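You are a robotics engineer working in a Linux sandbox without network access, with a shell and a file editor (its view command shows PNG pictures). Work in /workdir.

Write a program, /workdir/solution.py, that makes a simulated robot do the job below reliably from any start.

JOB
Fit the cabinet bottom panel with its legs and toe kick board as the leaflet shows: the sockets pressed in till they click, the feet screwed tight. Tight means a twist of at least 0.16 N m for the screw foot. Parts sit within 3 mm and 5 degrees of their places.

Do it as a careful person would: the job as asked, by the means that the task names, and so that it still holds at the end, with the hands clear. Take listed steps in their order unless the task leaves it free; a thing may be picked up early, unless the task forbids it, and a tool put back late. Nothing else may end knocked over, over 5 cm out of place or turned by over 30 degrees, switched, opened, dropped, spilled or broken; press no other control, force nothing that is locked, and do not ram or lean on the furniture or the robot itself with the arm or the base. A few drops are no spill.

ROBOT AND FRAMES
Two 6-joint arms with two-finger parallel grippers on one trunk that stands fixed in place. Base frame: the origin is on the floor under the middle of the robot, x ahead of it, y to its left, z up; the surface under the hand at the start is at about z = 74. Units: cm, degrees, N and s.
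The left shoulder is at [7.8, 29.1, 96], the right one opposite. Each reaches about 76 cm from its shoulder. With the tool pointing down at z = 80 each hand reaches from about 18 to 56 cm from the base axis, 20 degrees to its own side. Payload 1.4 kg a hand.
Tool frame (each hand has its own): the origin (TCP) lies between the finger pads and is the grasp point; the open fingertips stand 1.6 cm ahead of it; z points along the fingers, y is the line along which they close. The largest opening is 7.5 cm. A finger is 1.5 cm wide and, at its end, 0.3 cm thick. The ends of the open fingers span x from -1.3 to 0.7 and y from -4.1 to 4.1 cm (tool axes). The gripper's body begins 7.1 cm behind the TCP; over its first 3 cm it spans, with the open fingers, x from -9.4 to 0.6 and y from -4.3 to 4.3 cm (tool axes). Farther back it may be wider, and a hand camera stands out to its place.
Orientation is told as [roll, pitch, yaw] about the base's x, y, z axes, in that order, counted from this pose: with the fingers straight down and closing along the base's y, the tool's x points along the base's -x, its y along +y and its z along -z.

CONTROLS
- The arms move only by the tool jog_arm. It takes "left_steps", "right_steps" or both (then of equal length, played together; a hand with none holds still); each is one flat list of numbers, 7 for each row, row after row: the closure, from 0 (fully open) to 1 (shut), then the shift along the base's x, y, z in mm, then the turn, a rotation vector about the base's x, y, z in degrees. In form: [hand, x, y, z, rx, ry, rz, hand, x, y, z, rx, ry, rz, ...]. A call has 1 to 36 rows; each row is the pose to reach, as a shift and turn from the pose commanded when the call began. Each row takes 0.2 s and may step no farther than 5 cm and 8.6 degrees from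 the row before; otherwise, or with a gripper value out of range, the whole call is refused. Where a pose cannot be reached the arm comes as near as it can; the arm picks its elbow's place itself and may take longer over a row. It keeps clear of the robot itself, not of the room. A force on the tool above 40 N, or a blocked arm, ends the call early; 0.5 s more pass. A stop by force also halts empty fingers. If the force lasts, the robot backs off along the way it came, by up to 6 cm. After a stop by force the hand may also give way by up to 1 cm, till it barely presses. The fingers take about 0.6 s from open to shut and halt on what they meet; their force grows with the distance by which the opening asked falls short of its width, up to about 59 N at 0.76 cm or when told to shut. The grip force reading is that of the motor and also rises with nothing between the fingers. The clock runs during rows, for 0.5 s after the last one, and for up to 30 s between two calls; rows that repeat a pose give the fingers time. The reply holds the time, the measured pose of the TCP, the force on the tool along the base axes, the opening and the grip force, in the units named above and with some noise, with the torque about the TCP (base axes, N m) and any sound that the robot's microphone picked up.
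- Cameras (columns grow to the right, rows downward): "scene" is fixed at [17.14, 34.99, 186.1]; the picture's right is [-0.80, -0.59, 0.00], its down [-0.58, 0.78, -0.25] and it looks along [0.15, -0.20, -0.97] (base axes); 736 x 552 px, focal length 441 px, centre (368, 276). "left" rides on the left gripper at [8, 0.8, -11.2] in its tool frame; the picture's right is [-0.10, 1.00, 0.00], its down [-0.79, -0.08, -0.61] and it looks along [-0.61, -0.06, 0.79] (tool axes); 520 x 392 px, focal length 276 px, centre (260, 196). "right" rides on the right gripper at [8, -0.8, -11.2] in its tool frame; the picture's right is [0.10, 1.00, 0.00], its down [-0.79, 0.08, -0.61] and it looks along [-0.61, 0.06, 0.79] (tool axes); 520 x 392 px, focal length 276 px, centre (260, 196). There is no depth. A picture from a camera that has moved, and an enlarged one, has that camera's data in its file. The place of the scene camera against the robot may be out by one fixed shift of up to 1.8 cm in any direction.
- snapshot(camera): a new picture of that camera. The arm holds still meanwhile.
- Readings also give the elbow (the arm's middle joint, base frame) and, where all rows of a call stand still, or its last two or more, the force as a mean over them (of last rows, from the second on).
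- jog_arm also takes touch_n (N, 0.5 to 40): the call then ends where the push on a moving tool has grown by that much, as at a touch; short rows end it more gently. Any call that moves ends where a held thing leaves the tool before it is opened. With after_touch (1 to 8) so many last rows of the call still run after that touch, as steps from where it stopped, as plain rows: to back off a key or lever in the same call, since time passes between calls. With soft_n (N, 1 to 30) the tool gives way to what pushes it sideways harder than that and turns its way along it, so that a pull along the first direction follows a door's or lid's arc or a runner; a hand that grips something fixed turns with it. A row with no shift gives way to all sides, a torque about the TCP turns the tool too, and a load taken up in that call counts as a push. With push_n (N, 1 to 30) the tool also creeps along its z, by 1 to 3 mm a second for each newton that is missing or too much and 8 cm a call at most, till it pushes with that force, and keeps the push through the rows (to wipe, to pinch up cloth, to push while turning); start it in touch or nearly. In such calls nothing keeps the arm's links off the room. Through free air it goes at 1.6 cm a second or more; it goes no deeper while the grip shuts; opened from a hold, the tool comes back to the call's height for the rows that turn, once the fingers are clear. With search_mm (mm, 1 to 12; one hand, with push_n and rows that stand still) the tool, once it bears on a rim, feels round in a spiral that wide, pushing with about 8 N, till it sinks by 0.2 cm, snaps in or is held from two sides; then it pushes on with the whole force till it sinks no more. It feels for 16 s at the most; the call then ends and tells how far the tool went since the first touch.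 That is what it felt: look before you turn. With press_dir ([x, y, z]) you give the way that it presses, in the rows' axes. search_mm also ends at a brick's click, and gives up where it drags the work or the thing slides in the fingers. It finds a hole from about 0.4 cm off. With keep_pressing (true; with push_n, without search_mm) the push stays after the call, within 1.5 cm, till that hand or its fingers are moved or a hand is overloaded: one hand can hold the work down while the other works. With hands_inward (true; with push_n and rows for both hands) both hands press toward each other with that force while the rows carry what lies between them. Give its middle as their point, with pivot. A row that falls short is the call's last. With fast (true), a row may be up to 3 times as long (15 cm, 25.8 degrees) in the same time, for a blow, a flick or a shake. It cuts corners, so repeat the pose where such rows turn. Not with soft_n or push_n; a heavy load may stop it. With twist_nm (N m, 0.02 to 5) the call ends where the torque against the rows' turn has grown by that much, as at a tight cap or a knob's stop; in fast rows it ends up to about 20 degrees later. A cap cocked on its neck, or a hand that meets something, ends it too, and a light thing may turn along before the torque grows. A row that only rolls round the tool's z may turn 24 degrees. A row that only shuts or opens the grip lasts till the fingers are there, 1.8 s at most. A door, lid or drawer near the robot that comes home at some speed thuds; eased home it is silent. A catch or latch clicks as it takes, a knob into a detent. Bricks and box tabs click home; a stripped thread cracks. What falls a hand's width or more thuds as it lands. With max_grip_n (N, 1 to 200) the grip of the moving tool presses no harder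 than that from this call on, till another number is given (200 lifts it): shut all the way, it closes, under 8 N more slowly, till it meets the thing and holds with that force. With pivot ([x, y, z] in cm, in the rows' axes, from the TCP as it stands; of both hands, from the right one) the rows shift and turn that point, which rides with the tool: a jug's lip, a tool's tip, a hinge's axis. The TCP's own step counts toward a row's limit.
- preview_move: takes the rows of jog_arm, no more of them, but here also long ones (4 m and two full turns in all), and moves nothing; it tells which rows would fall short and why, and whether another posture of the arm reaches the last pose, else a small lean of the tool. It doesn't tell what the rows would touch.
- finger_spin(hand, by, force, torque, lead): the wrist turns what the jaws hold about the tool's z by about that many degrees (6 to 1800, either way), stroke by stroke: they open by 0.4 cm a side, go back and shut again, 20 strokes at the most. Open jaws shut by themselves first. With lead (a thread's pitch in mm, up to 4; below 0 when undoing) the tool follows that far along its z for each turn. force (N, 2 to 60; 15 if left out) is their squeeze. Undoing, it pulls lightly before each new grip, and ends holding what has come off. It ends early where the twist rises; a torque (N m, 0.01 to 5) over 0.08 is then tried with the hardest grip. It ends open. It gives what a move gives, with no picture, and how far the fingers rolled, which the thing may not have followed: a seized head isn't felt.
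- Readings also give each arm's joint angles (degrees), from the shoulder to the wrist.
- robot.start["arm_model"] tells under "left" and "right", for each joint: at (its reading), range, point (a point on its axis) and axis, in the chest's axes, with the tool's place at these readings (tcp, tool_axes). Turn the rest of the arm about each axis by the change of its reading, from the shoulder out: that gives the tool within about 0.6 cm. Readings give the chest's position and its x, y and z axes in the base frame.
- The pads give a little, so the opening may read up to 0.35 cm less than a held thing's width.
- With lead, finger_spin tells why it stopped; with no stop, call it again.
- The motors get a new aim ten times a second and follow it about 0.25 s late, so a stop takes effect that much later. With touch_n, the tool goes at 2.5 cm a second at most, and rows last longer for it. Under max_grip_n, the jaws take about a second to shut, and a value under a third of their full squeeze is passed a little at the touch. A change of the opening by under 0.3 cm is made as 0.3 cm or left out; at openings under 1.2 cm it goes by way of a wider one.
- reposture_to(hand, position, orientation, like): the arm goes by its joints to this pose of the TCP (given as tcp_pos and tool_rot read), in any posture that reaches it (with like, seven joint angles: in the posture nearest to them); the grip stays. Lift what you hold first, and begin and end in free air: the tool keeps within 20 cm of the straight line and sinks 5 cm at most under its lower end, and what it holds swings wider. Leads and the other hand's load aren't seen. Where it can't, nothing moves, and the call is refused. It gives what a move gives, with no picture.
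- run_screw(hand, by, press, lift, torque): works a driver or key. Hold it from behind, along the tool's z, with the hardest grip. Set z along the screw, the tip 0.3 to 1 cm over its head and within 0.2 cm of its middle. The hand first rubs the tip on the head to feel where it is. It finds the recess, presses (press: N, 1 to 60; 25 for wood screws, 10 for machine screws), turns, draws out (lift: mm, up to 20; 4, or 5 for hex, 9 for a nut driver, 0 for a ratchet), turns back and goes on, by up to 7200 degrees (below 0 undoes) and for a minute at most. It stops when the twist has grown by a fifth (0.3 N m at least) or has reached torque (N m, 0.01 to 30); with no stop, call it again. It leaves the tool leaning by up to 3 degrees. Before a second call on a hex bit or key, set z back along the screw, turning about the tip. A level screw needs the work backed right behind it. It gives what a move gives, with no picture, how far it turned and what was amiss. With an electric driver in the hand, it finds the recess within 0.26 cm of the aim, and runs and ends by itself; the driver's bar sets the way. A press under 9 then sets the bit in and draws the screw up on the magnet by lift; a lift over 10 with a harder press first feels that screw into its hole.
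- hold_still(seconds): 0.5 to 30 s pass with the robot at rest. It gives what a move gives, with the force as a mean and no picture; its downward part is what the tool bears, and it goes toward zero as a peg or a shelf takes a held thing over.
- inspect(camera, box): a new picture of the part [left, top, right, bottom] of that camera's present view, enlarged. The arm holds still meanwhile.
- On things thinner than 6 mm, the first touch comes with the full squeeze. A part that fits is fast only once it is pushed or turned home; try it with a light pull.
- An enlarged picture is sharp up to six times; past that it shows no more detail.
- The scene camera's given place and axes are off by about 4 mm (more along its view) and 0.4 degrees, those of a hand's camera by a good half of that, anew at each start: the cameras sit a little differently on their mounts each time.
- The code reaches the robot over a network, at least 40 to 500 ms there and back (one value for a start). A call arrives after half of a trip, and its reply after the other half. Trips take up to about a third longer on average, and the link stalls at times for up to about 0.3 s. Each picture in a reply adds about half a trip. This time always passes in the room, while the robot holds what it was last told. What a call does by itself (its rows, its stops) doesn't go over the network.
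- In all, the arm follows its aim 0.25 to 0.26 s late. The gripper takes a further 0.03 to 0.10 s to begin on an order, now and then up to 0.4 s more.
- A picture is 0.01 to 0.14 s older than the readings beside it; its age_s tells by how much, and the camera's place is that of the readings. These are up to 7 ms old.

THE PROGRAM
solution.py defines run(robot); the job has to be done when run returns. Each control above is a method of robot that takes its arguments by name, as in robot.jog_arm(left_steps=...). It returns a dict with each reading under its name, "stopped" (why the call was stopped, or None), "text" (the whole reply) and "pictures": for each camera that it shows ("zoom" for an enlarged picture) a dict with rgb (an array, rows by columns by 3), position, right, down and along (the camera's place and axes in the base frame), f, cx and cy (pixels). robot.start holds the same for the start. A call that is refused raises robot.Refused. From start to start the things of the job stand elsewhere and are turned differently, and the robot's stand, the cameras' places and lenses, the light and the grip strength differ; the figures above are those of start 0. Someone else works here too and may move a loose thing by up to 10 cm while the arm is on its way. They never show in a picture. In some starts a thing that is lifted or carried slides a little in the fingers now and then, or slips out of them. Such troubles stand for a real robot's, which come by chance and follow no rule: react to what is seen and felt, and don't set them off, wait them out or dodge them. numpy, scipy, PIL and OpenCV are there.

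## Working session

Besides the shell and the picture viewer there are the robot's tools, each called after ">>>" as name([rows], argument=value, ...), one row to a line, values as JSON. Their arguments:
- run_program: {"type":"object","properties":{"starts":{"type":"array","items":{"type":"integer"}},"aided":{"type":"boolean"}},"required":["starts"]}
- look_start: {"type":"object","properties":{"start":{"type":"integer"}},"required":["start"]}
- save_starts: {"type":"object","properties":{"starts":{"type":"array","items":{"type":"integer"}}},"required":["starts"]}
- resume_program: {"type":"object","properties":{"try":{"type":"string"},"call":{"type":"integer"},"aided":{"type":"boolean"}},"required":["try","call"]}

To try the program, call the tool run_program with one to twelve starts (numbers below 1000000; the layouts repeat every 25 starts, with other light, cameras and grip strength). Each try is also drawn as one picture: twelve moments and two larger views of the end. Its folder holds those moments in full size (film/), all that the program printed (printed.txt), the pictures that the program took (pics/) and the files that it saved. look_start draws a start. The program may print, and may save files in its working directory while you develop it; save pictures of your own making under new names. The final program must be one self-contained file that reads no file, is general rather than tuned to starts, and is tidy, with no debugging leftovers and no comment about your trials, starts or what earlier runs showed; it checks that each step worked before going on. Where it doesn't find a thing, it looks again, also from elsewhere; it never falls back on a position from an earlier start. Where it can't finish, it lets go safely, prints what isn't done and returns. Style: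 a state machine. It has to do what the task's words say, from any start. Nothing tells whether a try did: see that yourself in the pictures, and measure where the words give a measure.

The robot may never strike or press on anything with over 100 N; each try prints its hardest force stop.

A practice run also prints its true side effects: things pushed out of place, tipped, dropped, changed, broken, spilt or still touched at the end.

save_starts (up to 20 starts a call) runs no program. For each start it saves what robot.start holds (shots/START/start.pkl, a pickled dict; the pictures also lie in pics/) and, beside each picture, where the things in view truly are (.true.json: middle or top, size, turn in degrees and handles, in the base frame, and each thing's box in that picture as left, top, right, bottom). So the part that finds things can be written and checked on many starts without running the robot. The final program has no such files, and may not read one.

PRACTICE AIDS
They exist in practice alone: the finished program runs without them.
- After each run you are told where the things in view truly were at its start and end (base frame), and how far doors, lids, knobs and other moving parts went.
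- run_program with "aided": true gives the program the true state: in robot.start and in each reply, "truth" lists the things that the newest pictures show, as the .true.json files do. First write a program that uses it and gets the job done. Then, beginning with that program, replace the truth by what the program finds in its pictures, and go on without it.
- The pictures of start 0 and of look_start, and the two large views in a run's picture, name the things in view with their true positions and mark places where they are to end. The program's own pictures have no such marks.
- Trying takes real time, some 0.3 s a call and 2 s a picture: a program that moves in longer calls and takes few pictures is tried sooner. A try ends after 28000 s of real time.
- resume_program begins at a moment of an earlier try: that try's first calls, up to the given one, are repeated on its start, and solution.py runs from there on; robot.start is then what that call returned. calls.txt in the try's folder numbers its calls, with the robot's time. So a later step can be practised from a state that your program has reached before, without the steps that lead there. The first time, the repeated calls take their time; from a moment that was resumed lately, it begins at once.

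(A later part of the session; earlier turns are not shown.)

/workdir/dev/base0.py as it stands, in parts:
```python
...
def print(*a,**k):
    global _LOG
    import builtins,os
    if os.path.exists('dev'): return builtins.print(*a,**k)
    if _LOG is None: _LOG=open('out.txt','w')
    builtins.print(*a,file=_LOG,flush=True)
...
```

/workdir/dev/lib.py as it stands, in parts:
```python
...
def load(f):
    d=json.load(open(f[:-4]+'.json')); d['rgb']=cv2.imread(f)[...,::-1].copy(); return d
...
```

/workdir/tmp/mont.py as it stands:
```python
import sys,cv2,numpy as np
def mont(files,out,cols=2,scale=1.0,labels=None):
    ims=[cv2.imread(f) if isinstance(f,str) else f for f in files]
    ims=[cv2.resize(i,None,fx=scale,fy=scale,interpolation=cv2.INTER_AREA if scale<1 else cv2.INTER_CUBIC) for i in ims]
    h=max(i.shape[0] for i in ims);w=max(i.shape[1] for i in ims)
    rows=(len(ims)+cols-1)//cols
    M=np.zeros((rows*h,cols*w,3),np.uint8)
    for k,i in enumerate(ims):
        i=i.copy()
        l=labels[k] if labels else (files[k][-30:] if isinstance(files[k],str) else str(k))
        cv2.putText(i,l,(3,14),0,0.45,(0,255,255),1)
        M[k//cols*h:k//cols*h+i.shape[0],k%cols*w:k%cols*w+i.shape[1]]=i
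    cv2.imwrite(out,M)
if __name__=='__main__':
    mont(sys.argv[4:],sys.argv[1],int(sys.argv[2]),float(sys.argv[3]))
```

```bash
cd /workdir && cat dev/dbg.py dev/lib.py dev/mk.sh dev/x0.py dev/x1.py dev/x3.py dev/x4.py
```

```text
# ---- development aids
import os, pickle, time
np.set_printoptions(precision=2, suppress=True, linewidth=200)
_LOG = None
CLOCK = {'t': 0, 'n': 0}
def debug(*a):
    global _LOG
    if os.path.exists('src'):
        return print(*a)
    if _LOG is None:
        _LOG = open('out.txt', 'w')
    print('[%d %.0f]' % (CLOCK['n'], CLOCK['t']), *a, file=_LOG, flush=True)
class Spy:
    def __init__(s, robot):
        s._r = robot; s.start = robot.start; s.Refused = robot.Refused; s.last = robot.start
    def __getattr__(s, name):
        def call(**k):
            r = getattr(s._r, name)(**k); CLOCK['n'] += 1; CLOCK['t'] = r.get('time_s', CLOCK['t']); s.last = r
            extra = {a: b for a, b in r.items() if not a.startswith(('left', 'right', 'chest', 'text', 'time_s', 'pictures', 'truth', 'both')) and b is not None}
            extra = {a: b for a, b in extra.items() if 'joints allow' not in a}
            if extra and name not in ('snapshot', 'inspect'): debug('   reply', name, extra)
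            return r
        return call
def keep(tag, view, items, hidden=None):
    "saves an overlay picture"
    if os.path.exists('src'): return
    im = (255 * (view.rgb / 255) ** .6).astype('uint8')[..., ::-1].copy()
    hidden = view.hidden if hidden is None else hidden
    im[(hidden > 0) & (cv2.erode(hidden, np.ones((3, 3), 'uint8')) == 0)] = (255, 120, 0)
    k = 2 if im.shape[1] < 600 else 1.5
    im = cv2.resize(im, None, fx=k, fy=k, interpolation=cv2.INTER_CUBIC)
    for sh, T in items:
        P, _, ol = sh.seen_from(apply(inv(T), view.eye))
        for p, s in zip(view.project(apply(T, P)) * k - .5, ol):
            if abs(p).max() < 5000: cv2.circle(im, tuple(int(x) for x in p * 8), 7, (0, 0, 255) if s else (0, 255, 0), -1, cv2.LINE_AA, 3)
    cv2.imwrite('k%04d_%s.jpg' % (CLOCK['n'], tag), im, [1, 85])
def stash(tag, obj):
    if not os.path.exists('src'): pickle.dump(obj, open('s%04d_%s.pkl' % (CLOCK['n'], tag), 'wb'))
import os,glob,json,pickle,sys,time
os.chdir('/workdir'); sys.path.insert(0,'tmp')
for _f in sorted(glob.glob('src/*.py')): exec(compile(open(_f).read(),_f,'exec'))
np.set_printoptions(precision=2,suppress=True,linewidth=170)
from mont import mont
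def load(f):
    d=json.load(open(f[:-4]+'.json')); d['rgb']=cv2.imread(f)[...,::-1].copy(); return d
def guess_white(rgb):
    im=rgb.reshape(-1,3).astype(float)+1; a=np.log(im[:,0]/im[:,1]);b=np.log(im[:,2]/im[:,1])
    wood=(b<-.2)&(b>-.55)&(a>.02)&(a<.25)&(im.mean(1)>55)
    return np.percentile(im[wood],60,axis=0)/(np.exp([.18,0,-.33])*.70)
def overlay(view,items,k=2,box=None,gam=.6,hidden=None):
    im=(255*(view.rgb/255)**gam).astype('uint8')[...,::-1].copy()
    if hidden is not None: im[hidden>0,0]=160
    o=np.zeros(2)
    if box is not None:
        o=np.array(box[:2],int); im=cv2.warpAffine(im,np.float32([[1,0,-o[0]],[0,1,-o[1]]]),(int(box[2]-box[0]),int(box[3]-box[1])))
    im=cv2.resize(im,None,fx=k,fy=k,interpolation=cv2.INTER_CUBIC)
    for sh,T in items:
        P,_,ol=sh.seen_from(apply(inv(T),view.eye))
        for p,s in zip((view.project(apply(T,P))-o)*k-.5,ol):
            if abs(p).max()<5000: cv2.circle(im,tuple(int(x) for x in p*8),7,(0,0,255) if s else (0,255,0),-1,cv2.LINE_AA,3)
    return im
def crop(view,sh,T,size=380,pad=1.25,**k):
    uv=view.project(apply(T,sh.corners)); c=(uv.min(0)+uv.max(0))/2; r=int(np.ptp(uv,axis=0).max()*pad/2)+2
    c=c.astype(int); return cv2.resize(overlay(view,[(sh,T)],size/(2*r),[c[0]-r,c[1]-r,c[0]+r,c[1]+r],**k),(size,size))
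exec(open('dev/dbg.py').read())
#!/bin/bash
cd /workdir; cat src/*.py dev/dbg.py "$@" > solution.py; python -m py_compile solution.py && echo built
NAMES={'leg socket':SOCKETS,'plinth leg':LEGS,'kick clip':CLIPS,'screw foot':FEET,'toe kick board':BOARDS}
class Lab:
    def __init__(s,robot,names=('left','right')):
        s.r=robot=Spy(robot); s.arms=[Arm(robot,n) for n in('left','right')]
        for a in s.arms: a.park()
        s.cam=SceneCamera(robot); s.panel=s.cam.find_panel(); s.cam.look(); T=robot.last['truth']
        true=np.round(s.panel[:2,3]/5)*5; off=np.r_[s.panel[:2,3]-true,0]; debug('panel',s.panel[:3,3],yaw_of(s.panel),s.cam.correction[:3,3])
        s.parts=[]
        for t in T:
            if t['name'] in NAMES:
                k=NAMES[t['name']]; R=rot_about('z',t['yaw']-(90 if k is CLIPS else 0))@rot_about('x',t['tilt'])
                s.parts.append([k,pose(np.array(t['centre'])+off-R@k.shape.middle,R),t['tilt']])
        s.sup=[(SLAB,s.panel),(LEG_HOLDER,shifted(s.panel,[0,-26.2,-1.8])),(SOCKET_HOLDER,shifted(s.panel,[5.8,26.6,-1.8]))]
        s.fixed=[(STAND,np.eye(4)),(LEAFLET,s.panel@pose([24,0,-1.8],rot_about('y',30)))]
        for a in s.arms:
            if a.name in names:
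                calibrate(a,s.panel,s.obs(),s.things()); s.park(a)
    def things(s,but=None): return [(p[0].shape,p[1]) for p in s.parts if p is not but]
    def obs(s,but=None): return Obstacles(s.sup,s.fixed+s.things(but))
    def park(s,a):
        a.follow(route(a,pose([8,55*a.side,100],tool_axes(85*a.side)),s.obs())); a.parked=True
    def seats(s,kind,k):
        x,y=STATIONS[k]
        if kind is SOCKETS: return [s.panel@pose([x,y,-1],rot_about('z',a)) for a in(90,-90)]
        if kind is LEGS: return [s.panel@pose([x,y,1],rot_about('z',a)) for a in(0,90,180,270)]
        if kind is CLIPS: return [s.panel@pose([x,y,2.6],rot_about('z',180))]
        if kind is FEET: return [s.panel@pose([x,y,6.75],rot_about('z',a)) for a in range(0,360,30)]
    def choose(s,kind,k,arms=None):
        best=None
        for p in s.parts:
            if p[0] is kind and p[2]==0:
                m=choose_move(arms or s.arms,kind,p[1],s.seats(kind,k),lambda:(np.zeros((0,4,4)),np.zeros(0)),s.obs(p))
                if m and (best is None or m.cost<best[1].cost): best=p,m
        return best
    def pick(s,p,k,arms=None):
        kind=p[0]; sh=kind.shape
        for it in range(2):
            m=choose_move(arms or s.arms,kind,p[1],s.seats(kind,k),lambda:(np.zeros((0,4,4)),np.zeros(0)),s.obs(p)); a=m.arm
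            for b in s.arms:
                if b is not a and not b.parked: s.park(b)
            look=backed_off(p[1]@m.grip); d=step_between(a.tool,look)
            if it and norm(d[:3])<2 and norm(d[3:])<12: break
            a.open_to(m.width+FINGER_PLAY); a.follow(route(a,look,s.obs()))
            v=a.look(); T,_=best_match(v,sh,[p[1]],1.5,v.hidden); r=fit(v,sh,T,ON_TABLE); keep('pick',v,[(sh,r.frame)])
            debug('pick',kind.name,a.name,'cost %.2f'%m.cost,step_between(p[1],r.frame),'%.2f %.2f %.2f'%r[2:]); p[1]=r.frame
        tool=p[1]@m.grip; a.line(backed_off(tool,.5),tool); debug(' at',step_between(tool,a.tool))
        a.work_fingers(0); debug(' width',a.width,step_between(tool,a.tool)); held=inv(a.tool)@p[1]
        a.line(shifted(tool,3*UP)); return m,held
    def inhand(s,a,v,sh,held):
        r=fit(v,sh,a.tool@held,[.4,.2,.4,1.5,4,4],axes=a.tool[:3,:3],reach=.5); new=inv(a.tool)@r.frame
        debug(' inhand',step_between(held,new),'%.2f %.2f %.2f'%r[2:],np.sqrt(np.diag(np.linalg.inv(r.information+1e-2*np.eye(6))))); return new
    def align(s,m,p,held,gap,under=None):
        a=m.arm; kind=p[0]; sh=kind.shape; seat=inv(s.panel)@m.target; panel=s.panel
        a.follow(route(a,shifted(m.target,(kind.rise+.5)*UP)@inv(held),s.obs(p),apply(held,sh.corners[::3])))
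        for it in range(2):
            v=a.look(); held=s.inhand(a,v,sh,held); hid=v.mask(s.things(p)+[(sh,a.tool@held)],3)
            r=fit(v,PANEL,panel,[.3,.3,.2,.25,.25,.3],hid,reach=.5,expected=s.panel); panel=r.frame; items=[(sh,a.tool@held),(PANEL,panel)]
            debug(' panel',step_between(s.panel@seat,panel@seat),'%.2f %.2f %.2f'%r[2:],'part off',step_between(panel@seat,a.tool@held))
            if under is not None:
                U=panel@inv(s.panel)@under[1]; u=fit(v,under[0].shape,U,[.2,.2,.03,.3,.3,2],v.mask([(sh,a.tool@held)],3),reach=.4); items.append((under[0].shape,u.frame))
                debug(' under',step_between(U,u.frame),'%.2f %.2f %.2f'%u[2:])
            keep('align',v,items,hid)
            tool=shifted(panel@seat,gap*UP)@inv(held)
            if it==0: a.line(tool); debug(' at',step_between(tool,a.tool))
        return panel@seat,held
    def rows(s,a,seat,held,steps,forces,tag,**o):
        a.heard=''; st=a.play([a.aim_for(nudged(seat,np.array(d,float))@inv(held),-F*UP,seat[:3,3]+d[2]*UP) for d,F in zip(steps,forces)],**o)
        d=step_between(seat,a.tool@held); debug('  ',tag,'->',d,'F %.1f'%a.pressing(),s.r.last[a.name+'_contact_force'],a.width,st or ''); return d
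    def seek(s,a,seat,held,z0,off,rmax=.5,force=3,wob=1,yaw=2,n=24):
        k=np.arange(n); sh=(k+1)/n; ang=np.radians(67*k); r=rmax*np.sqrt(sh)
        st=np.c_[off[0]+r*np.cos(ang),off[1]+r*np.sin(ang),z0+0*k,wob*np.cos(.6*ang),wob*np.sin(.6*ang),yaw*np.sin(1.3*ang)]
        return s.rows(a,seat,held,[*st,*[[*off,z0,0,0,0]]*2],[*(force*sh),force,force],'seek %s r%.1f F%.0f w%.1f'%(off,rmax,force,wob))
    def push(s,a,seat,held,height,force,rows=4,tag='',off=(0,0)):
        tool=shifted(seat,[*off,height])@inv(held); aim=a.aim_for(tool,-force*UP,seat[:3,3]+height*UP); a.heard=''
        a.play(list(np.linspace(a.aim,aim,rows+1)[1:])); d=step_between(seat,a.tool@held)
        debug('  push',tag,'%.2f'%height,force,'->',d,'F %.1f'%a.pressing(),s.r.last[a.name+'_contact_force'],a.width); return d
    def builtin(s,a,seat,held,F,mm=5):
        r=s.r.jog_arm(**{a.name+'_steps':[a.closure,0,0,0,0,0,0]*2},push_n=F,search_mm=mm,press_dir=[0,0,-1]); a.take(r)
        wrench=np.r_[r[a.name+'_contact_force'],r[a.name+'_wrist_torque']]
        debug('  builtin ->',step_between(seat,a.tool@held),wrench,r['text'][:400].replace('\n',' | '))
    def release(s,a,m,seat,held,height=0):
        s.push(a,seat,held,height,0,tag='unload'); a.work_fingers(m.width+FINGER_PLAY); a.line(backed_off(a.tool))
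def truths(s,kind):
    s.cam.look()
    debug('truth',[(t['centre'],t['yaw'],t['tilt']) for t in s.r.last['truth'] if NAMES.get(t['name']) is kind])
OFFS=[(0,0),(0,0),(.2,0),(0,-.2),(-.2,0),(0,.2)]
def trials(s,m,p,held,z0,ok,F,under=None):
    a=m.arm
    for i,off in enumerate(OFFS):
        seat,held=s.align(m,p,held,z0+.5,under)
        d=s.seek(a,seat,held,z0,off); d=s.push(a,seat,held,max(d[2]-.3,z0-1),F,off=d[:2])
        v=a.look(); h=s.inhand(a,v,p[0].shape,held); r=fit(v,PANEL,s.panel,[.3,.3,.3,.5,.5,.5],v.mask(s.things(p)+[(p[0].shape,a.tool@h)],3),reach=.8)
        debug('   seen',step_between(r.frame@inv(s.panel)@m.target,a.tool@h),r[2:]); keep('in',v,[(p[0].shape,a.tool@h),(PANEL,r.frame)])
        if a.heard or d[2]<ok: break
        s.push(a,seat,held,z0+1.5,0,tag='out',rows=6)
    return seat,held,d
def run(robot):
    s=Lab(robot); k=3
    p,m=s.choose(SOCKETS,k); m,held=s.pick(p,k); a=m.arm
    seat,held,d=trials(s,m,p,held,.9,.85,11)
    for F in (18,25,30):
        if a.heard: break
        d=s.push(a,seat,held,d[2],F,off=d[:2])
    s.release(a,m,seat,held,0); p[1]=s.panel@pose([*STATIONS[k],-1],rot_about('z',90)); p[2]=-1; s.park(a); truths(s,SOCKETS); sock=p
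    if not OKAY(s,SOCKETS,seat): return
    p,m=s.choose(LEGS,k)
    m,held=s.pick(p,k); a=m.arm; seat,held,d=trials(s,m,p,held,1.6,1.2,3,sock)
    for F in (3,6,10): d=s.push(a,seat,held,max(d[2]-.5,0),F,off=d[:2])
    s.release(a,m,seat,held,d[2]); p[1]=s.panel@pose([*STATIONS[k],1]); p[2]=-1; s.park(a); truths(s,LEGS); leg=p
    if not OKAY(s,LEGS,seat): return
    p,m=s.choose(CLIPS,k)
    m,held=s.pick(p,k); a=m.arm; seat,held,d=trials(s,m,p,held,6.0,5.5,3,leg)
    for h in (4,2,0,0): d=s.push(a,seat,held,h,2,off=d[:2],rows=5)
    s.release(a,m,seat,held,d[2]); p[1]=seat; p[2]=-1; s.park(a); truths(s,CLIPS)
    p,m=s.choose(FEET,k)
    m,held=s.pick(p,k); a=m.arm; seat,held,d=trials(s,m,p,held,1.85,1.7,3,leg)
    for F in (5,8): d=s.push(a,seat,held,d[2],F,off=d[:2])
    stash('lab',[s.panel,[(b.errors,b.mount,b.white,b.aim,b.closure) for b in s.arms],[(q[0].name,q[1],q[2]) for q in s.parts],seat,held,d,a.name])
    for i in range(4):
        d=s.rows(a,seat,held,[[*d[:3],0,0,-25*i-5*(j+1)] for j in range(5)],[4]*5,'turn'); debug('   tq',s.r.last[a.name+'_wrist_torque'],a.joints,a.aim-a.joints)
        if joint_margin(a.joints)<15: break
    a.work_fingers(m.width+FINGER_PLAY); a.line(backed_off(a.tool)); truths(s,FEET)
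def OKAY(s,kind,seat):
    return any(norm(np.array(t['centre'])-apply(seat,kind.shape.middle)-(s.panel[:3,3]-np.r_[np.round(s.panel[:2,3]/5)*5,75.8])*-1)<.6 for t in s.r.last['truth'] if NAMES.get(t['name']) is kind)
def revive(robot,f):
    s=Lab.__new__(Lab); s.r=robot=Spy(robot); s.arms=[Arm(robot,n) for n in('left','right')]
    L=pickle.load(open(f,'rb')); s.panel=L[0]
    for b,v in zip(s.arms,L[1]): b.errors,b.mount,b.white,b.aim,b.closure=v
    s.parts=[[{k.name:k for k in KINDS}[n],T,t] for n,T,t in L[2]]
    s.sup=[(SLAB,s.panel),(LEG_HOLDER,shifted(s.panel,[0,-26.2,-1.8])),(SOCKET_HOLDER,shifted(s.panel,[5.8,26.6,-1.8]))]
    s.fixed=[(STAND,np.eye(4)),(LEAFLET,s.panel@pose([24,0,-1.8],rot_about('y',30)))]
    s.cam=SceneCamera(robot)
    return s,L[3:]
def run(robot):
    import glob
    s,(seat,held,d,nm)=revive(robot,glob.glob('/workdir/runs/015_start3/s*_lab.pkl')[0]); a=s.arms[nm=='right']
    ang=np.arange(-150,151,5); ok=np.array([joint_margin(a.joints_near(nudged(seat,np.r_[0,0,1.5,0,0,x])@inv(held))) for x in ang])>8; debug(ang[ok],lean_of(inv(held)@turn('x',180)))
    hi,lo=ang[ok].max(),ang[ok].min(); z=1.45; now=0; total=0
    for i in range(12):
        for part in range(2):
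            to=(now+lo)/2 if part==0 else lo; n=int((now-to)/7)+1
            d=s.rows(a,seat,held,[[0,0,z,0,0,x] for x in np.linspace(now,to,n+1)[1:]],[3]*n,'turn',twist_nm=.25); total+=now-d[5]; now=d[5]
            debug('   total %.0f tq'%total,s.r.last[a.name+'_wrist_torque'],a.aim-a.joints, s.r.last['text'][:200].replace('\n','|') if s.r.last['stopped'] else '')
            if s.r.last['stopped']: break
        stop=s.r.last['stopped']
        v=a.look(); h=s.inhand(a,v,FOOT,held); r=fit(v,PANEL,s.panel,[.3,.3,.3,.5,.5,.5],v.mask([(FOOT,a.tool@h)],3),reach=.8)
        debug('   seen',step_between(r.frame@inv(s.panel)@seat,a.tool@h),[(t['centre'],t['yaw'],t['tilt']) for t in s.r.last['truth'] if t['name']=='screw foot' and t['centre'][2]>80]); keep('in',v,[(FOOT,a.tool@h),(PANEL,r.frame)])
        if stop: break
        z=.5*z+.5*d[2]-.05
        a.open_to(6.0); s.rows(a,seat,held,[[0,0,z,0,0,now]]*2,[0]*2,'open'); n=int((hi-now)/7.5)+1
        s.rows(a,seat,held,[[0,0,z,0,0,x] for x in np.linspace(now,hi,n+1)[1:]],[0]*n,'back'); now=hi; a.work_fingers(0,max_grip_n=25)
    else: return
    for k in range(14):
        d=s.rows(a,seat,held,[[0,0,z,0,0,now-2*k-x] for x in (1,2)],[2]*2,'tighten'); debug('   tq',s.r.last[a.name+'_wrist_torque'],a.aim-a.joints)
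    a.work_fingers(6); a.line(backed_off(a.tool)); a.look(); debug([(t['centre'],t['yaw'],t['tilt']) for t in s.r.last['truth'] if t['name']=='screw foot' and t['centre'][2]>80])
def run(robot):
    robot=Spy(robot); arms=[Arm(robot,n) for n in('left','right')]
    for a in arms: a.park()
    D={}; r=robot.snapshot(camera='scene'); D['wide']=r['pictures']['scene']; D['truth']=T=r['truth']; D['joints']=[a.joints for a in arms]
    cam=SceneCamera(robot); cam.wide=View(D['wide']); D['zooms']=[]
    size=np.array([736,552]); half=size/2/2.6
    for u in (0,.5,1):
        for v in (0,.5,1):
            m=half+np.array([u,v])*(size-2*half); box=[int(round(e)) for e in np.r_[m-half,m+half]]
            r=robot.inspect(camera='scene',box=box); D['zooms'].append((box,r['pictures']['zoom'])); T+=[t for t in r['truth'] if t['centre'] not in [x['centre'] for x in T]]
    stash('D',D)
```

View /workdir/start0/pics/000_scene.png

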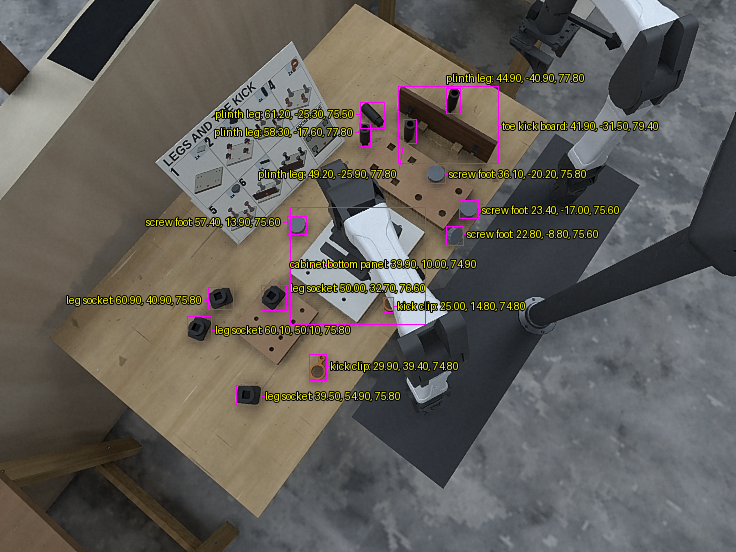

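```bash
cd /workdir && cat tmp/lst.txt | cut -c1-700 | head -130
```

```text
== start 0 cam [ 17.14  34.99 186.1 ] [ 0.1462 -0.1975 -0.9693] 441.2 L [29.75, 15.19, 102.66] R [26.44, -45.75, 101.55] [0.01, -0.01, 95.99] 275.8
    cabinet bottom panel [39.9, 10.0, 74.9] [30.0, 22.2, 1.8] -90.0 0 {}
    kick clip [25.0, 14.8, 74.8] [4.0, 6.4, 1.6] 0.0 0 {}
    kick clip [29.9, 39.4, 74.8] [4.0, 6.4, 1.6] 22.0 0 {}
    leg socket [39.5, 54.9, 75.8] [5.6, 4.4, 3.6] -149.0 0 {}
    leg socket [50.0, 32.7, 76.6] [5.6, 4.4, 3.6] -90.0 0 {}
    leg socket [60.1, 50.1, 75.8] [5.6, 4.4, 3.6] -74.0 0 {}
    leg socket [60.9, 40.9, 75.8] [5.6, 4.4, 3.6] 59.0 0 {}
    plinth leg [44.9, -40.9, 77.8] [3.0, 3.0, 7.6] -90.0 0 {}
    plinth leg [49.2, -25.9, 77.8] [3.0, 3.0, 7.6] 164.0 0 {}
    plinth leg [58.3, -17.6, 77.8] [3.0, 3.0, 7.6] -141.0 0 {}
    plinth leg [61.2, -25.3, 75.5] [3.0, 3.0, 7.6] -103.0 90 {}
    screw foot [22.8, -8.8, 75.6] [4.8, 4.8, 3.3] 156.0 52 {}
    screw foot [23.4, -17.0, 75.6] [4.8, 4.8, 3.3] 172.0 0 {}
    screw foot [36.1, -20.2, 75.8] [4.8, 4.8, 3.3] -90.0 0 {}
    screw foot [57.4, 13.9, 75.6] [4.8, 4.8, 3.3] 21.0 0 {}
    toe kick board [41.9, -31.5, 79.4] [30.0, 3.3, 9.6] 2.0 0 {}
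== start 1 cam [ -5.62 -10.13 215.37] [ 0.3182  0.0534 -0.9465] 758.3 L [28.14, 43.19, 95.72] R [33.83, -20.18, 95.9] [0.01, -0.01, 96.0] 275.8
    kick clip [36.6, 26.0, 74.8] [4.0, 6.4, 1.6] 129.0 0 {}
    kick clip [56.1, 44.5, 74.8] [4.0, 6.4, 1.6] -174.0 0 {}
    leg holder [45.0, -21.2, 74.9] [15.0, 29.0, 1.8] -90.0 0 {}
    leg socket [32.4, 34.4, 75.8] [5.6, 4.4, 3.6] -25.0 0 {}
    leg socket [43.1, 43.7, 75.8] [5.6, 4.4, 3.6] -96.0 0 {}
    leg socket [53.6, 26.0, 76.6] [5.6, 4.4, 3.6] -91.0 0 {}
    leg socket [64.7, 37.1, 75.8] [5.6, 4.4, 3.6] 55.0 0 {}
    plinth leg [28.5, -19.3, 77.8] [3.0, 3.0, 7.6] -179.0 0 {}
    plinth leg [64.3, -1.4, 77.8] [3.0, 3.0, 7.6] 92.0 0 {}
    plinth leg [66.7, -11.4, 77.8] [3.0, 3.0, 7.6] -33.0 0 {}
    plinth leg [68.7, -26.5, 77.8] [3.0, 3.0, 7.6] 138.0 0 {}
    screw foot [28.7, -4.3, 75.6] [4.8, 4.8, 3.3] 25.0 0 {}
    screw foot [28.7, 3.1, 75.6] [4.8, 4.8, 3.3] -178.0 0 {}
    screw foot [41.1, -25.2, 75.8] [4.8, 4.8, 3.3] -90.0 0 {}
    screw foot [41.1, -17.2, 75.8] [4.8, 4.8, 3.3] -90.0 0 {}
    toe kick board [48.0, -37.5, 79.4] [30.0, 3.3, 9.6] -15.0 0 {}
== start 2 cam [ 25.92  34.44 179.46] [ 0.2269 -0.3196 -0.92  ] 567.2 L [26.99, 44.86, 95.82] R [35.02, -18.15, 95.87] [0.02, 0.01, 95.99] 275.8
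    kick clip [38.0, 40.4, 74.8] [4.0, 6.4, 1.6] 179.0 0 {}
    kick clip [40.4, 53.8, 74.8] [4.0, 6.4, 1.6] -107.0 0 {}
    leg holder [48.9, -17.7, 74.9] [15.0, 29.0, 1.8] -94.0 0 {}
    leg socket [36.7, 31.2, 75.8] [5.6, 4.4, 3.6] 84.0 0 {}
    leg socket [52.3, 39.3, 76.6] [5.6, 4.4, 3.6] -86.0 0 {}
    leg socket [52.8, 30.7, 76.6] [5.6, 4.4, 3.6] -86.0 0 {}
    leg socket [59.3, 50.1, 75.8] [5.6, 4.4, 3.6] -12.0 0 {}
    plinth leg [66.1, 8.5, 77.8] [3.0, 3.0, 7.6] -127.0 0 {}
    plinth leg [67.1, -2.1, 77.8] [3.0, 3.0, 7.6] -43.0 0 {}
    plinth leg [68.2, -18.0, 77.8] [3.0, 3.0, 7.6] 53.0 0 {}
    plinth leg [70.0, -25.9, 75.5] [3.0, 3.0, 7.6] -95.0 90 {}
    screw foot [33.1, -4.7, 75.6] [4.8, 4.8, 3.3] -110.0 0 {}
    screw foot [33.4, -13.3, 75.7] [4.8, 4.8, 3.3] -114.0 6 {}
    screw foot [37.0, -21.0, 75.8] [4.8, 4.8, 3.3] -94.0 0 {}
    screw foot [44.8, -21.5, 75.8] [4.8, 4.8, 3.3] -94.0 0 {}
    toe kick board [55.5, -30.6, 79.4] [30.0, 3.3, 9.6] 2.0 0 {}
== start 3 cam [ 23.42  -4.92 187.87] [ 0.2044  0.0077 -0.9789] 546.3 L [28.57, 42.8, 98.34] R [36.29, -27.42, 95.87] [-0.01, 0.01, 96.01] 275.8
    kick clip [34.3, 26.5, 74.8] [4.0, 6.4, 1.6] 15.0 0 {}
    kick clip [36.5, 40.2, 74.8] [4.0, 6.4, 1.6] -39.0 0 {}
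    leg holder [45.0, -21.2, 74.9] [15.0, 29.0, 1.8] -90.0 0 {}
    leg socket [45.5, 47.9, 75.8] [5.6, 4.4, 3.6] 100.0 0 {}
    leg socket [47.1, 36.1, 76.6] [5.6, 4.4, 3.6] -88.0 0 {}
    leg socket [57.9, 45.3, 75.8] [5.6, 4.4, 3.6] -100.0 0 {}
    leg socket [65.7, 39.0, 75.8] [5.6, 4.4, 3.6] -70.0 0 {}
    plinth leg [27.2, -19.5, 77.8] [3.0, 3.0, 7.6] 73.0 0 {}
    plinth leg [48.1, -32.6, 75.9] [3.0, 3.0, 7.6] 42.0 79 {}
    plinth leg [61.3, -6.7, 77.8] [3.0, 3.0, 7.6] -5.0 0 {}
    plinth leg [62.2, -33.4, 75.5] [3.0, 3.0, 7.6] 38.0 90 {}
    screw foot [29.5, -5.7, 75.6] [4.8, 4.8, 3.3] -96.0 0 {}
    screw foot [31.1, -33.1, 75.6] [4.8, 4.8, 3.3] -154.0 0 {}
    screw foot [41.1, -25.2, 75.8] [4.8, 4.8, 3.3] -90.0 0 {}
    screw foot [41.1, -17.2, 75.8] [4.8, 4.8, 3.3] -90.0 0 {}
    toe kick board [45.6, -47.2, 78.8] [30.0, 3.3, 9.6] -14.0 0 {}
== start 4 cam [ -6.9   33.74 219.48] [ 0.298  -0.0761 -0.9515] 758.3 L [36.2, 22.98, 95.88] R [32.33, -8.35, 95.85] [-0.01, -0.0, 96.03] 275.8
    cabinet bottom panel [39.9, 20.0, 74.9] [30.0, 22.2, 1.8] -90.0 0 {}
    kick clip [30.3, 53.0, 74.8] [4.0, 6.4, 1.6] -49.0 0 {}
    kick clip [33.1, 44.1, 74.8] [4.0, 6.4, 1.6] -135.0 0 {}
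    leg socket [23.8, 37.1, 75.8] [5.6, 4.4, 3.6] -114.0 0 {}
    leg socket [36.6, 65.5, 75.8] [5.6, 4.4, 3.6] -95.0 0 {}
    leg socket [56.8, 28.7, 75.8] [5.6, 4.4, 3.6] -75.0 0 {}
    leg socket [58.8, 63.1, 75.8] [5.6, 4.4, 3.6] -79.0 0 {}
    plinth leg [22.6, 12.5, 77.8] [3.0, 3.0, 7.6] 62.0 0 {}
    plinth leg [55.9, 8.9, 77.8] [3.0, 3.0, 7.6] 35.0 0 {}
    plinth leg [56.6, 2.6, 77.8] [3.0, 3.0, 7.6] -109.0 0 {}
    plinth leg [57.6, 15.2, 77.8] [3.0, 3.0, 7.6] -169.0 0 {}
    screw foot [23.1, -10.6, 75.6] [4.8, 4.8, 3.3] 96.0 0 {}
    screw foot [29.9, -4.9, 75.8] [4.8, 4.8, 3.3] -89.0 0 {}
    screw foot [37.9, -12.7, 75.8] [4.8, 4.8, 3.3] -89.0 0 {}
    screw foot [58.3, -11.6, 75.6] [4.8, 4.8, 3.3] -7.0 0 {}
    toe kick board [38.7, -24.8, 79.4] [30.0, 3.3, 9.6] 5.0 0 {}
== start 5 cam [ 25.06   2.52 185.28] [ 0.1618 -0.1553 -0.9745] 459.3 L [30.68, 38.07, 95.67] R [26.76, -28.73, 95.89] [0.01, 0.01, 95.99] 275.8
    kick clip [34.9, 12.7, 74.8] [4.0, 6.4, 1.6] -23.0 0 {}
    kick clip [67.7, 19.6, 74.8] [4.0, 6.4, 1.6] 139.0 0 {}
    leg holder [50.0, -36.2, 74.9] [15.0, 29.0, 1.8] -90.0 0 {}
    leg socket [38.9, 24.3, 75.8] [5.6, 4.4, 3.6] 95.0 0 {}
    leg socket [50.2, 12.6, 76.6] [5.6, 4.4, 3.6] -92.0 0 {}
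    leg socket [50.6, 21.2, 76.6] [5.6, 4.4, 3.6] -92.0 0 {}
    leg socket [68.2, 0.4, 75.8] [5.6, 4.4, 3.6] 1.0 0 {}
    plinth leg [34.5, -23.5, 77.8] [3.0, 3.0, 7.6] -106.0 0 {}
    plinth leg [52.8, -46.0, 77.8] [3.0, 3.0, 7.6] 118.0 0 {}
    plinth leg [66.1, -24.5, 77.8] [3.0, 3.0, 7.6] 84.0 0 {}
    plinth leg [69.1, -6.7, 77.8] [3.0, 3.0, 7.6] 157.0 0 {}
    screw foot [32.5, -29.4, 75.6] [4.8, 4.8, 3.3] -4.0 0 {}
    screw foot [34.1, -16.9, 75.6] [4.8, 4.8, 3.3] -83.0 0 {}
    screw foot [38.3, -40.2, 75.8] [4.8, 4.8, 3.3] -90.0 0 {}
    screw foot [71.2, -38.0, 75.6] [4.8, 4.8, 3.3] 87.0 0 {}
    toe kick board [58.0, -53.5, 79.4] [30.0, 3.3, 9.6] 8.0 0 {}
== start 6 cam [ 25.91 -55.55 168.02] [ 0.2677  0.5377 -0.7995] 640.4 L [25.93, 47.15, 95.87] R [26.48, -45.81, 95.66] [-0.0, 0.01, 96.02] 275.8
    kick clip [33.6, 25.1, 74.8] [4.0, 6.4, 1.6] -143.0 0 {}
    kick clip [51.4, 56.6, 74.8] [4.0, 6.4, 1.6] 87.0 0 {}
    leg socket [36.0, 34.7, 75.8] [5.6, 4.4, 3.6] -101.0 0 {}
    leg socket [42.2, 45.5, 75.8] [5.6, 4.4, 3.6] 156.0 0 {}
    leg socket [51.6, 37.5, 76.6] [5.6, 4.4, 3.6] -92.0 0 {}
    leg socket [75.5, 41.2, 75.8] [5.6, 4.4, 3.6] -117.0 0 {}
    plinth leg [53.9, -15.2, 78.0] [3.0, 3.0, 7.6] -90.0 0 {}
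    plinth leg [66.0, 11.6, 77.8] [3.0, 3.0, 7.6] -117.0 0 {}
    plinth leg [68.7, 1.8, 77.8] [3.0, 3.0, 7.6] -23.0 0 {}
    plinth leg [70.0, -11.1, 77.8] [3.0, 3.0, 7.6] -80.0 0 {}
    screw foot [32.6, -17.1, 75.6] [4.8, 4.8, 3.3] -27.0 0 {}
    screw foot [38.3, -7.2, 75.8] [4.8, 4.8, 3.3] -90.0 0 {}
    screw foot [46.1, -7.2, 75.8] [4.8, 4.8, 3.3] -90.0 0 {}
    screw foot [64.5, -26.8, 75.6] [4.8, 4.8, 3.3] -73.0 0 {}
    socket holder [55.8, 41.6, 74.9] [16.5, 15.0, 1.8] -92.0 0 {}
    toe kick board [53.5, -39.7, 78.8] [30.0, 3.3, 9.6] -169.0 0 {}
== start 7 cam [ -4.01 -68.29 192.23] [ 0.3414  0.523  -0.781 ] 699.4 L [31.71, 10.71, 95.87] R [30.22, -14.26, 95.9] [0.01, -0.01, 96.0] 275.8
    cabinet bottom panel [39.9, 10.0, 74.9] [30.0, 22.2, 1.8] -90.0 0 {}
    kick clip [22.5, 41.8, 74.8] [4.0, 6.4, 1.6] -1.0 0 {}
    kick clip [29.6, 33.7, 74.8] [4.0, 6.4, 1.6] -170.0 0 {}
    leg socket [23.7, 19.7, 75.8] [5.6, 4.4, 3.6] -136.0 0 {}
    leg socket [43.0, 55.4, 75.8] [5.6, 4.4, 3.6] 126.0 0 {}
    leg socket [58.4, 35.8, 75.8] [5.6, 4.4, 3.6] -50.0 0 {}
    leg socket [64.0, 44.3, 75.8] [5.6, 4.4, 3.6] -112.0 0 {}
    plinth leg [39.6, -25.3, 75.5] [3.0, 3.0, 7.6] 93.0 90 {}
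    plinth leg [57.2, 8.3, 77.8] [3.0, 3.0, 7.6] -27.0 0 {}
    plinth leg [58.1, -4.7, 77.8] [3.0, 3.0, 7.6] -142.0 0 {}
```

```bash
cd /workdir && cat > tmp/v1.py <<'E'
exec(open('dev/lib.py').read())
ims=[]
for s in range(25,35):
    D=pickle.load(open(glob.glob(f'runs/017_start{s}/s*_D.pkl')[0],'rb'))
    im=D['wide']['rgb'][...,::-1].copy(); cv2.putText(im,str(s),(5,25),0,1,(0,0,255),2); ims.append(im)
cv2.imwrite('tmp/a.jpg',np.vstack([np.hstack(ims[0:3]),np.hstack(ims[3:6])]))
cv2.imwrite('tmp/b.jpg',np.vstack([np.hstack(ims[6:8]),np.hstack(ims[8:10])]))
print(D['truth'])
E
python tmp/v1.py
```

```text
[{'name': 'plinth leg', 'centre': [57.8, -0.4, 77.8], 'size': [3.0, 3.0, 7.6], 'yaw': 69.0, 'tilt': 0, 'foot_top_z': [74.0, 81.6]}, {'name': 'plinth leg', 'centre': [61.7, -17.7, 77.8], 'size': [3.0, 3.0, 7.6], 'yaw': -42.0, 'tilt': 0, 'foot_top_z': [74.0, 81.6]}, {'name': 'plinth leg', 'centre': [36.0, -42.7, 77.8], 'size': [3.0, 3.0, 7.6], 'yaw': -33.0, 'tilt': 0, 'foot_top_z': [74.0, 81.6]}, {'name': 'plinth leg', 'centre': [59.0, -10.2, 77.8], 'size': [3.0, 3.0, 7.6], 'yaw': 22.0, 'tilt': 0, 'foot_top_z': [74.0, 81.6]}, {'name': 'kick clip', 'centre': [27.7, 41.8, 74.8], 'size': [4.0, 6.4, 1.6], 'yaw': -104.0, 'tilt': 0, 'foot_top_z': [74.0, 75.6]}, {'name': 'kick clip', 'centre': [23.5, 33.6, 74.8], 'size': [4.0, 6.4, 1.6], 'yaw': -127.0, 'tilt': 0, 'foot_top_z': [74.0, 75.6]}, {'name': 'toe kick board', 'centre': [37.7, -31.4, 79.4], 'size': [30.0, 3.3, 9.6], 'yaw': -6.0, 'tilt': 0, 'foot_top_z': [74.6, 84.2]}, {'name': 'leg socket', 'centre': [49.4, 51.1, 75.8], 'size': [5.6, 4.4, 3.6], 'yaw': 75.0, 'tilt': 0, 'foot_top_z': [74.0, 77.6]}, {'name': 'screw foot', 'centre': [24.5, -4.0, 75.6], 'size': [4.8, 4.8, 3.3], 'yaw': 4.0, 'tilt': 0, 'foot_top_z': [74.0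, 77.3]}, {'name': 'leg socket', 'centre': [22.7, 17.2, 75.8], 'size': [5.6, 4.4, 3.6], 'yaw': -133.0, 'tilt': 0, 'foot_top_z': [74.0, 77.6]}, {'name': 'screw foot', 'centre': [20.5, -17.4, 75.6], 'size': [4.8, 4.8, 3.3], 'yaw': 56.0, 'tilt': 0, 'foot_top_z': [74.0, 77.3]}, {'name': 'leg socket', 'centre': [51.2, 40.5, 76.6], 'size': [5.6, 4.4, 3.6], 'yaw': -94.0, 'tilt': 0, 'foot_top_z': [74.8, 78.4]}, {'name': 'screw foot', 'centre': [36.1, -12.2, 75.8], 'size': [4.8, 4.8, 3.3], 'yaw': -90.0, 'tilt': 0, 'foot_top_z': [74.2, 77.5]}, {'name': 'leg socket', 'centre': [30.5, 50.9, 75.8], 'size': [5.6, 4.4, 3.6], 'yaw': -176.0, 'tilt': 0, 'foot_top_z': [74.0, 77.6]}, {'name': 'screw foot', 'centre': [36.1, -20.2, 75.8], 'size': [4.8, 4.8, 3.3], 'yaw': -90.0, 'tilt': 0, 'foot_top_z': [74.2, 77.5]}]
```

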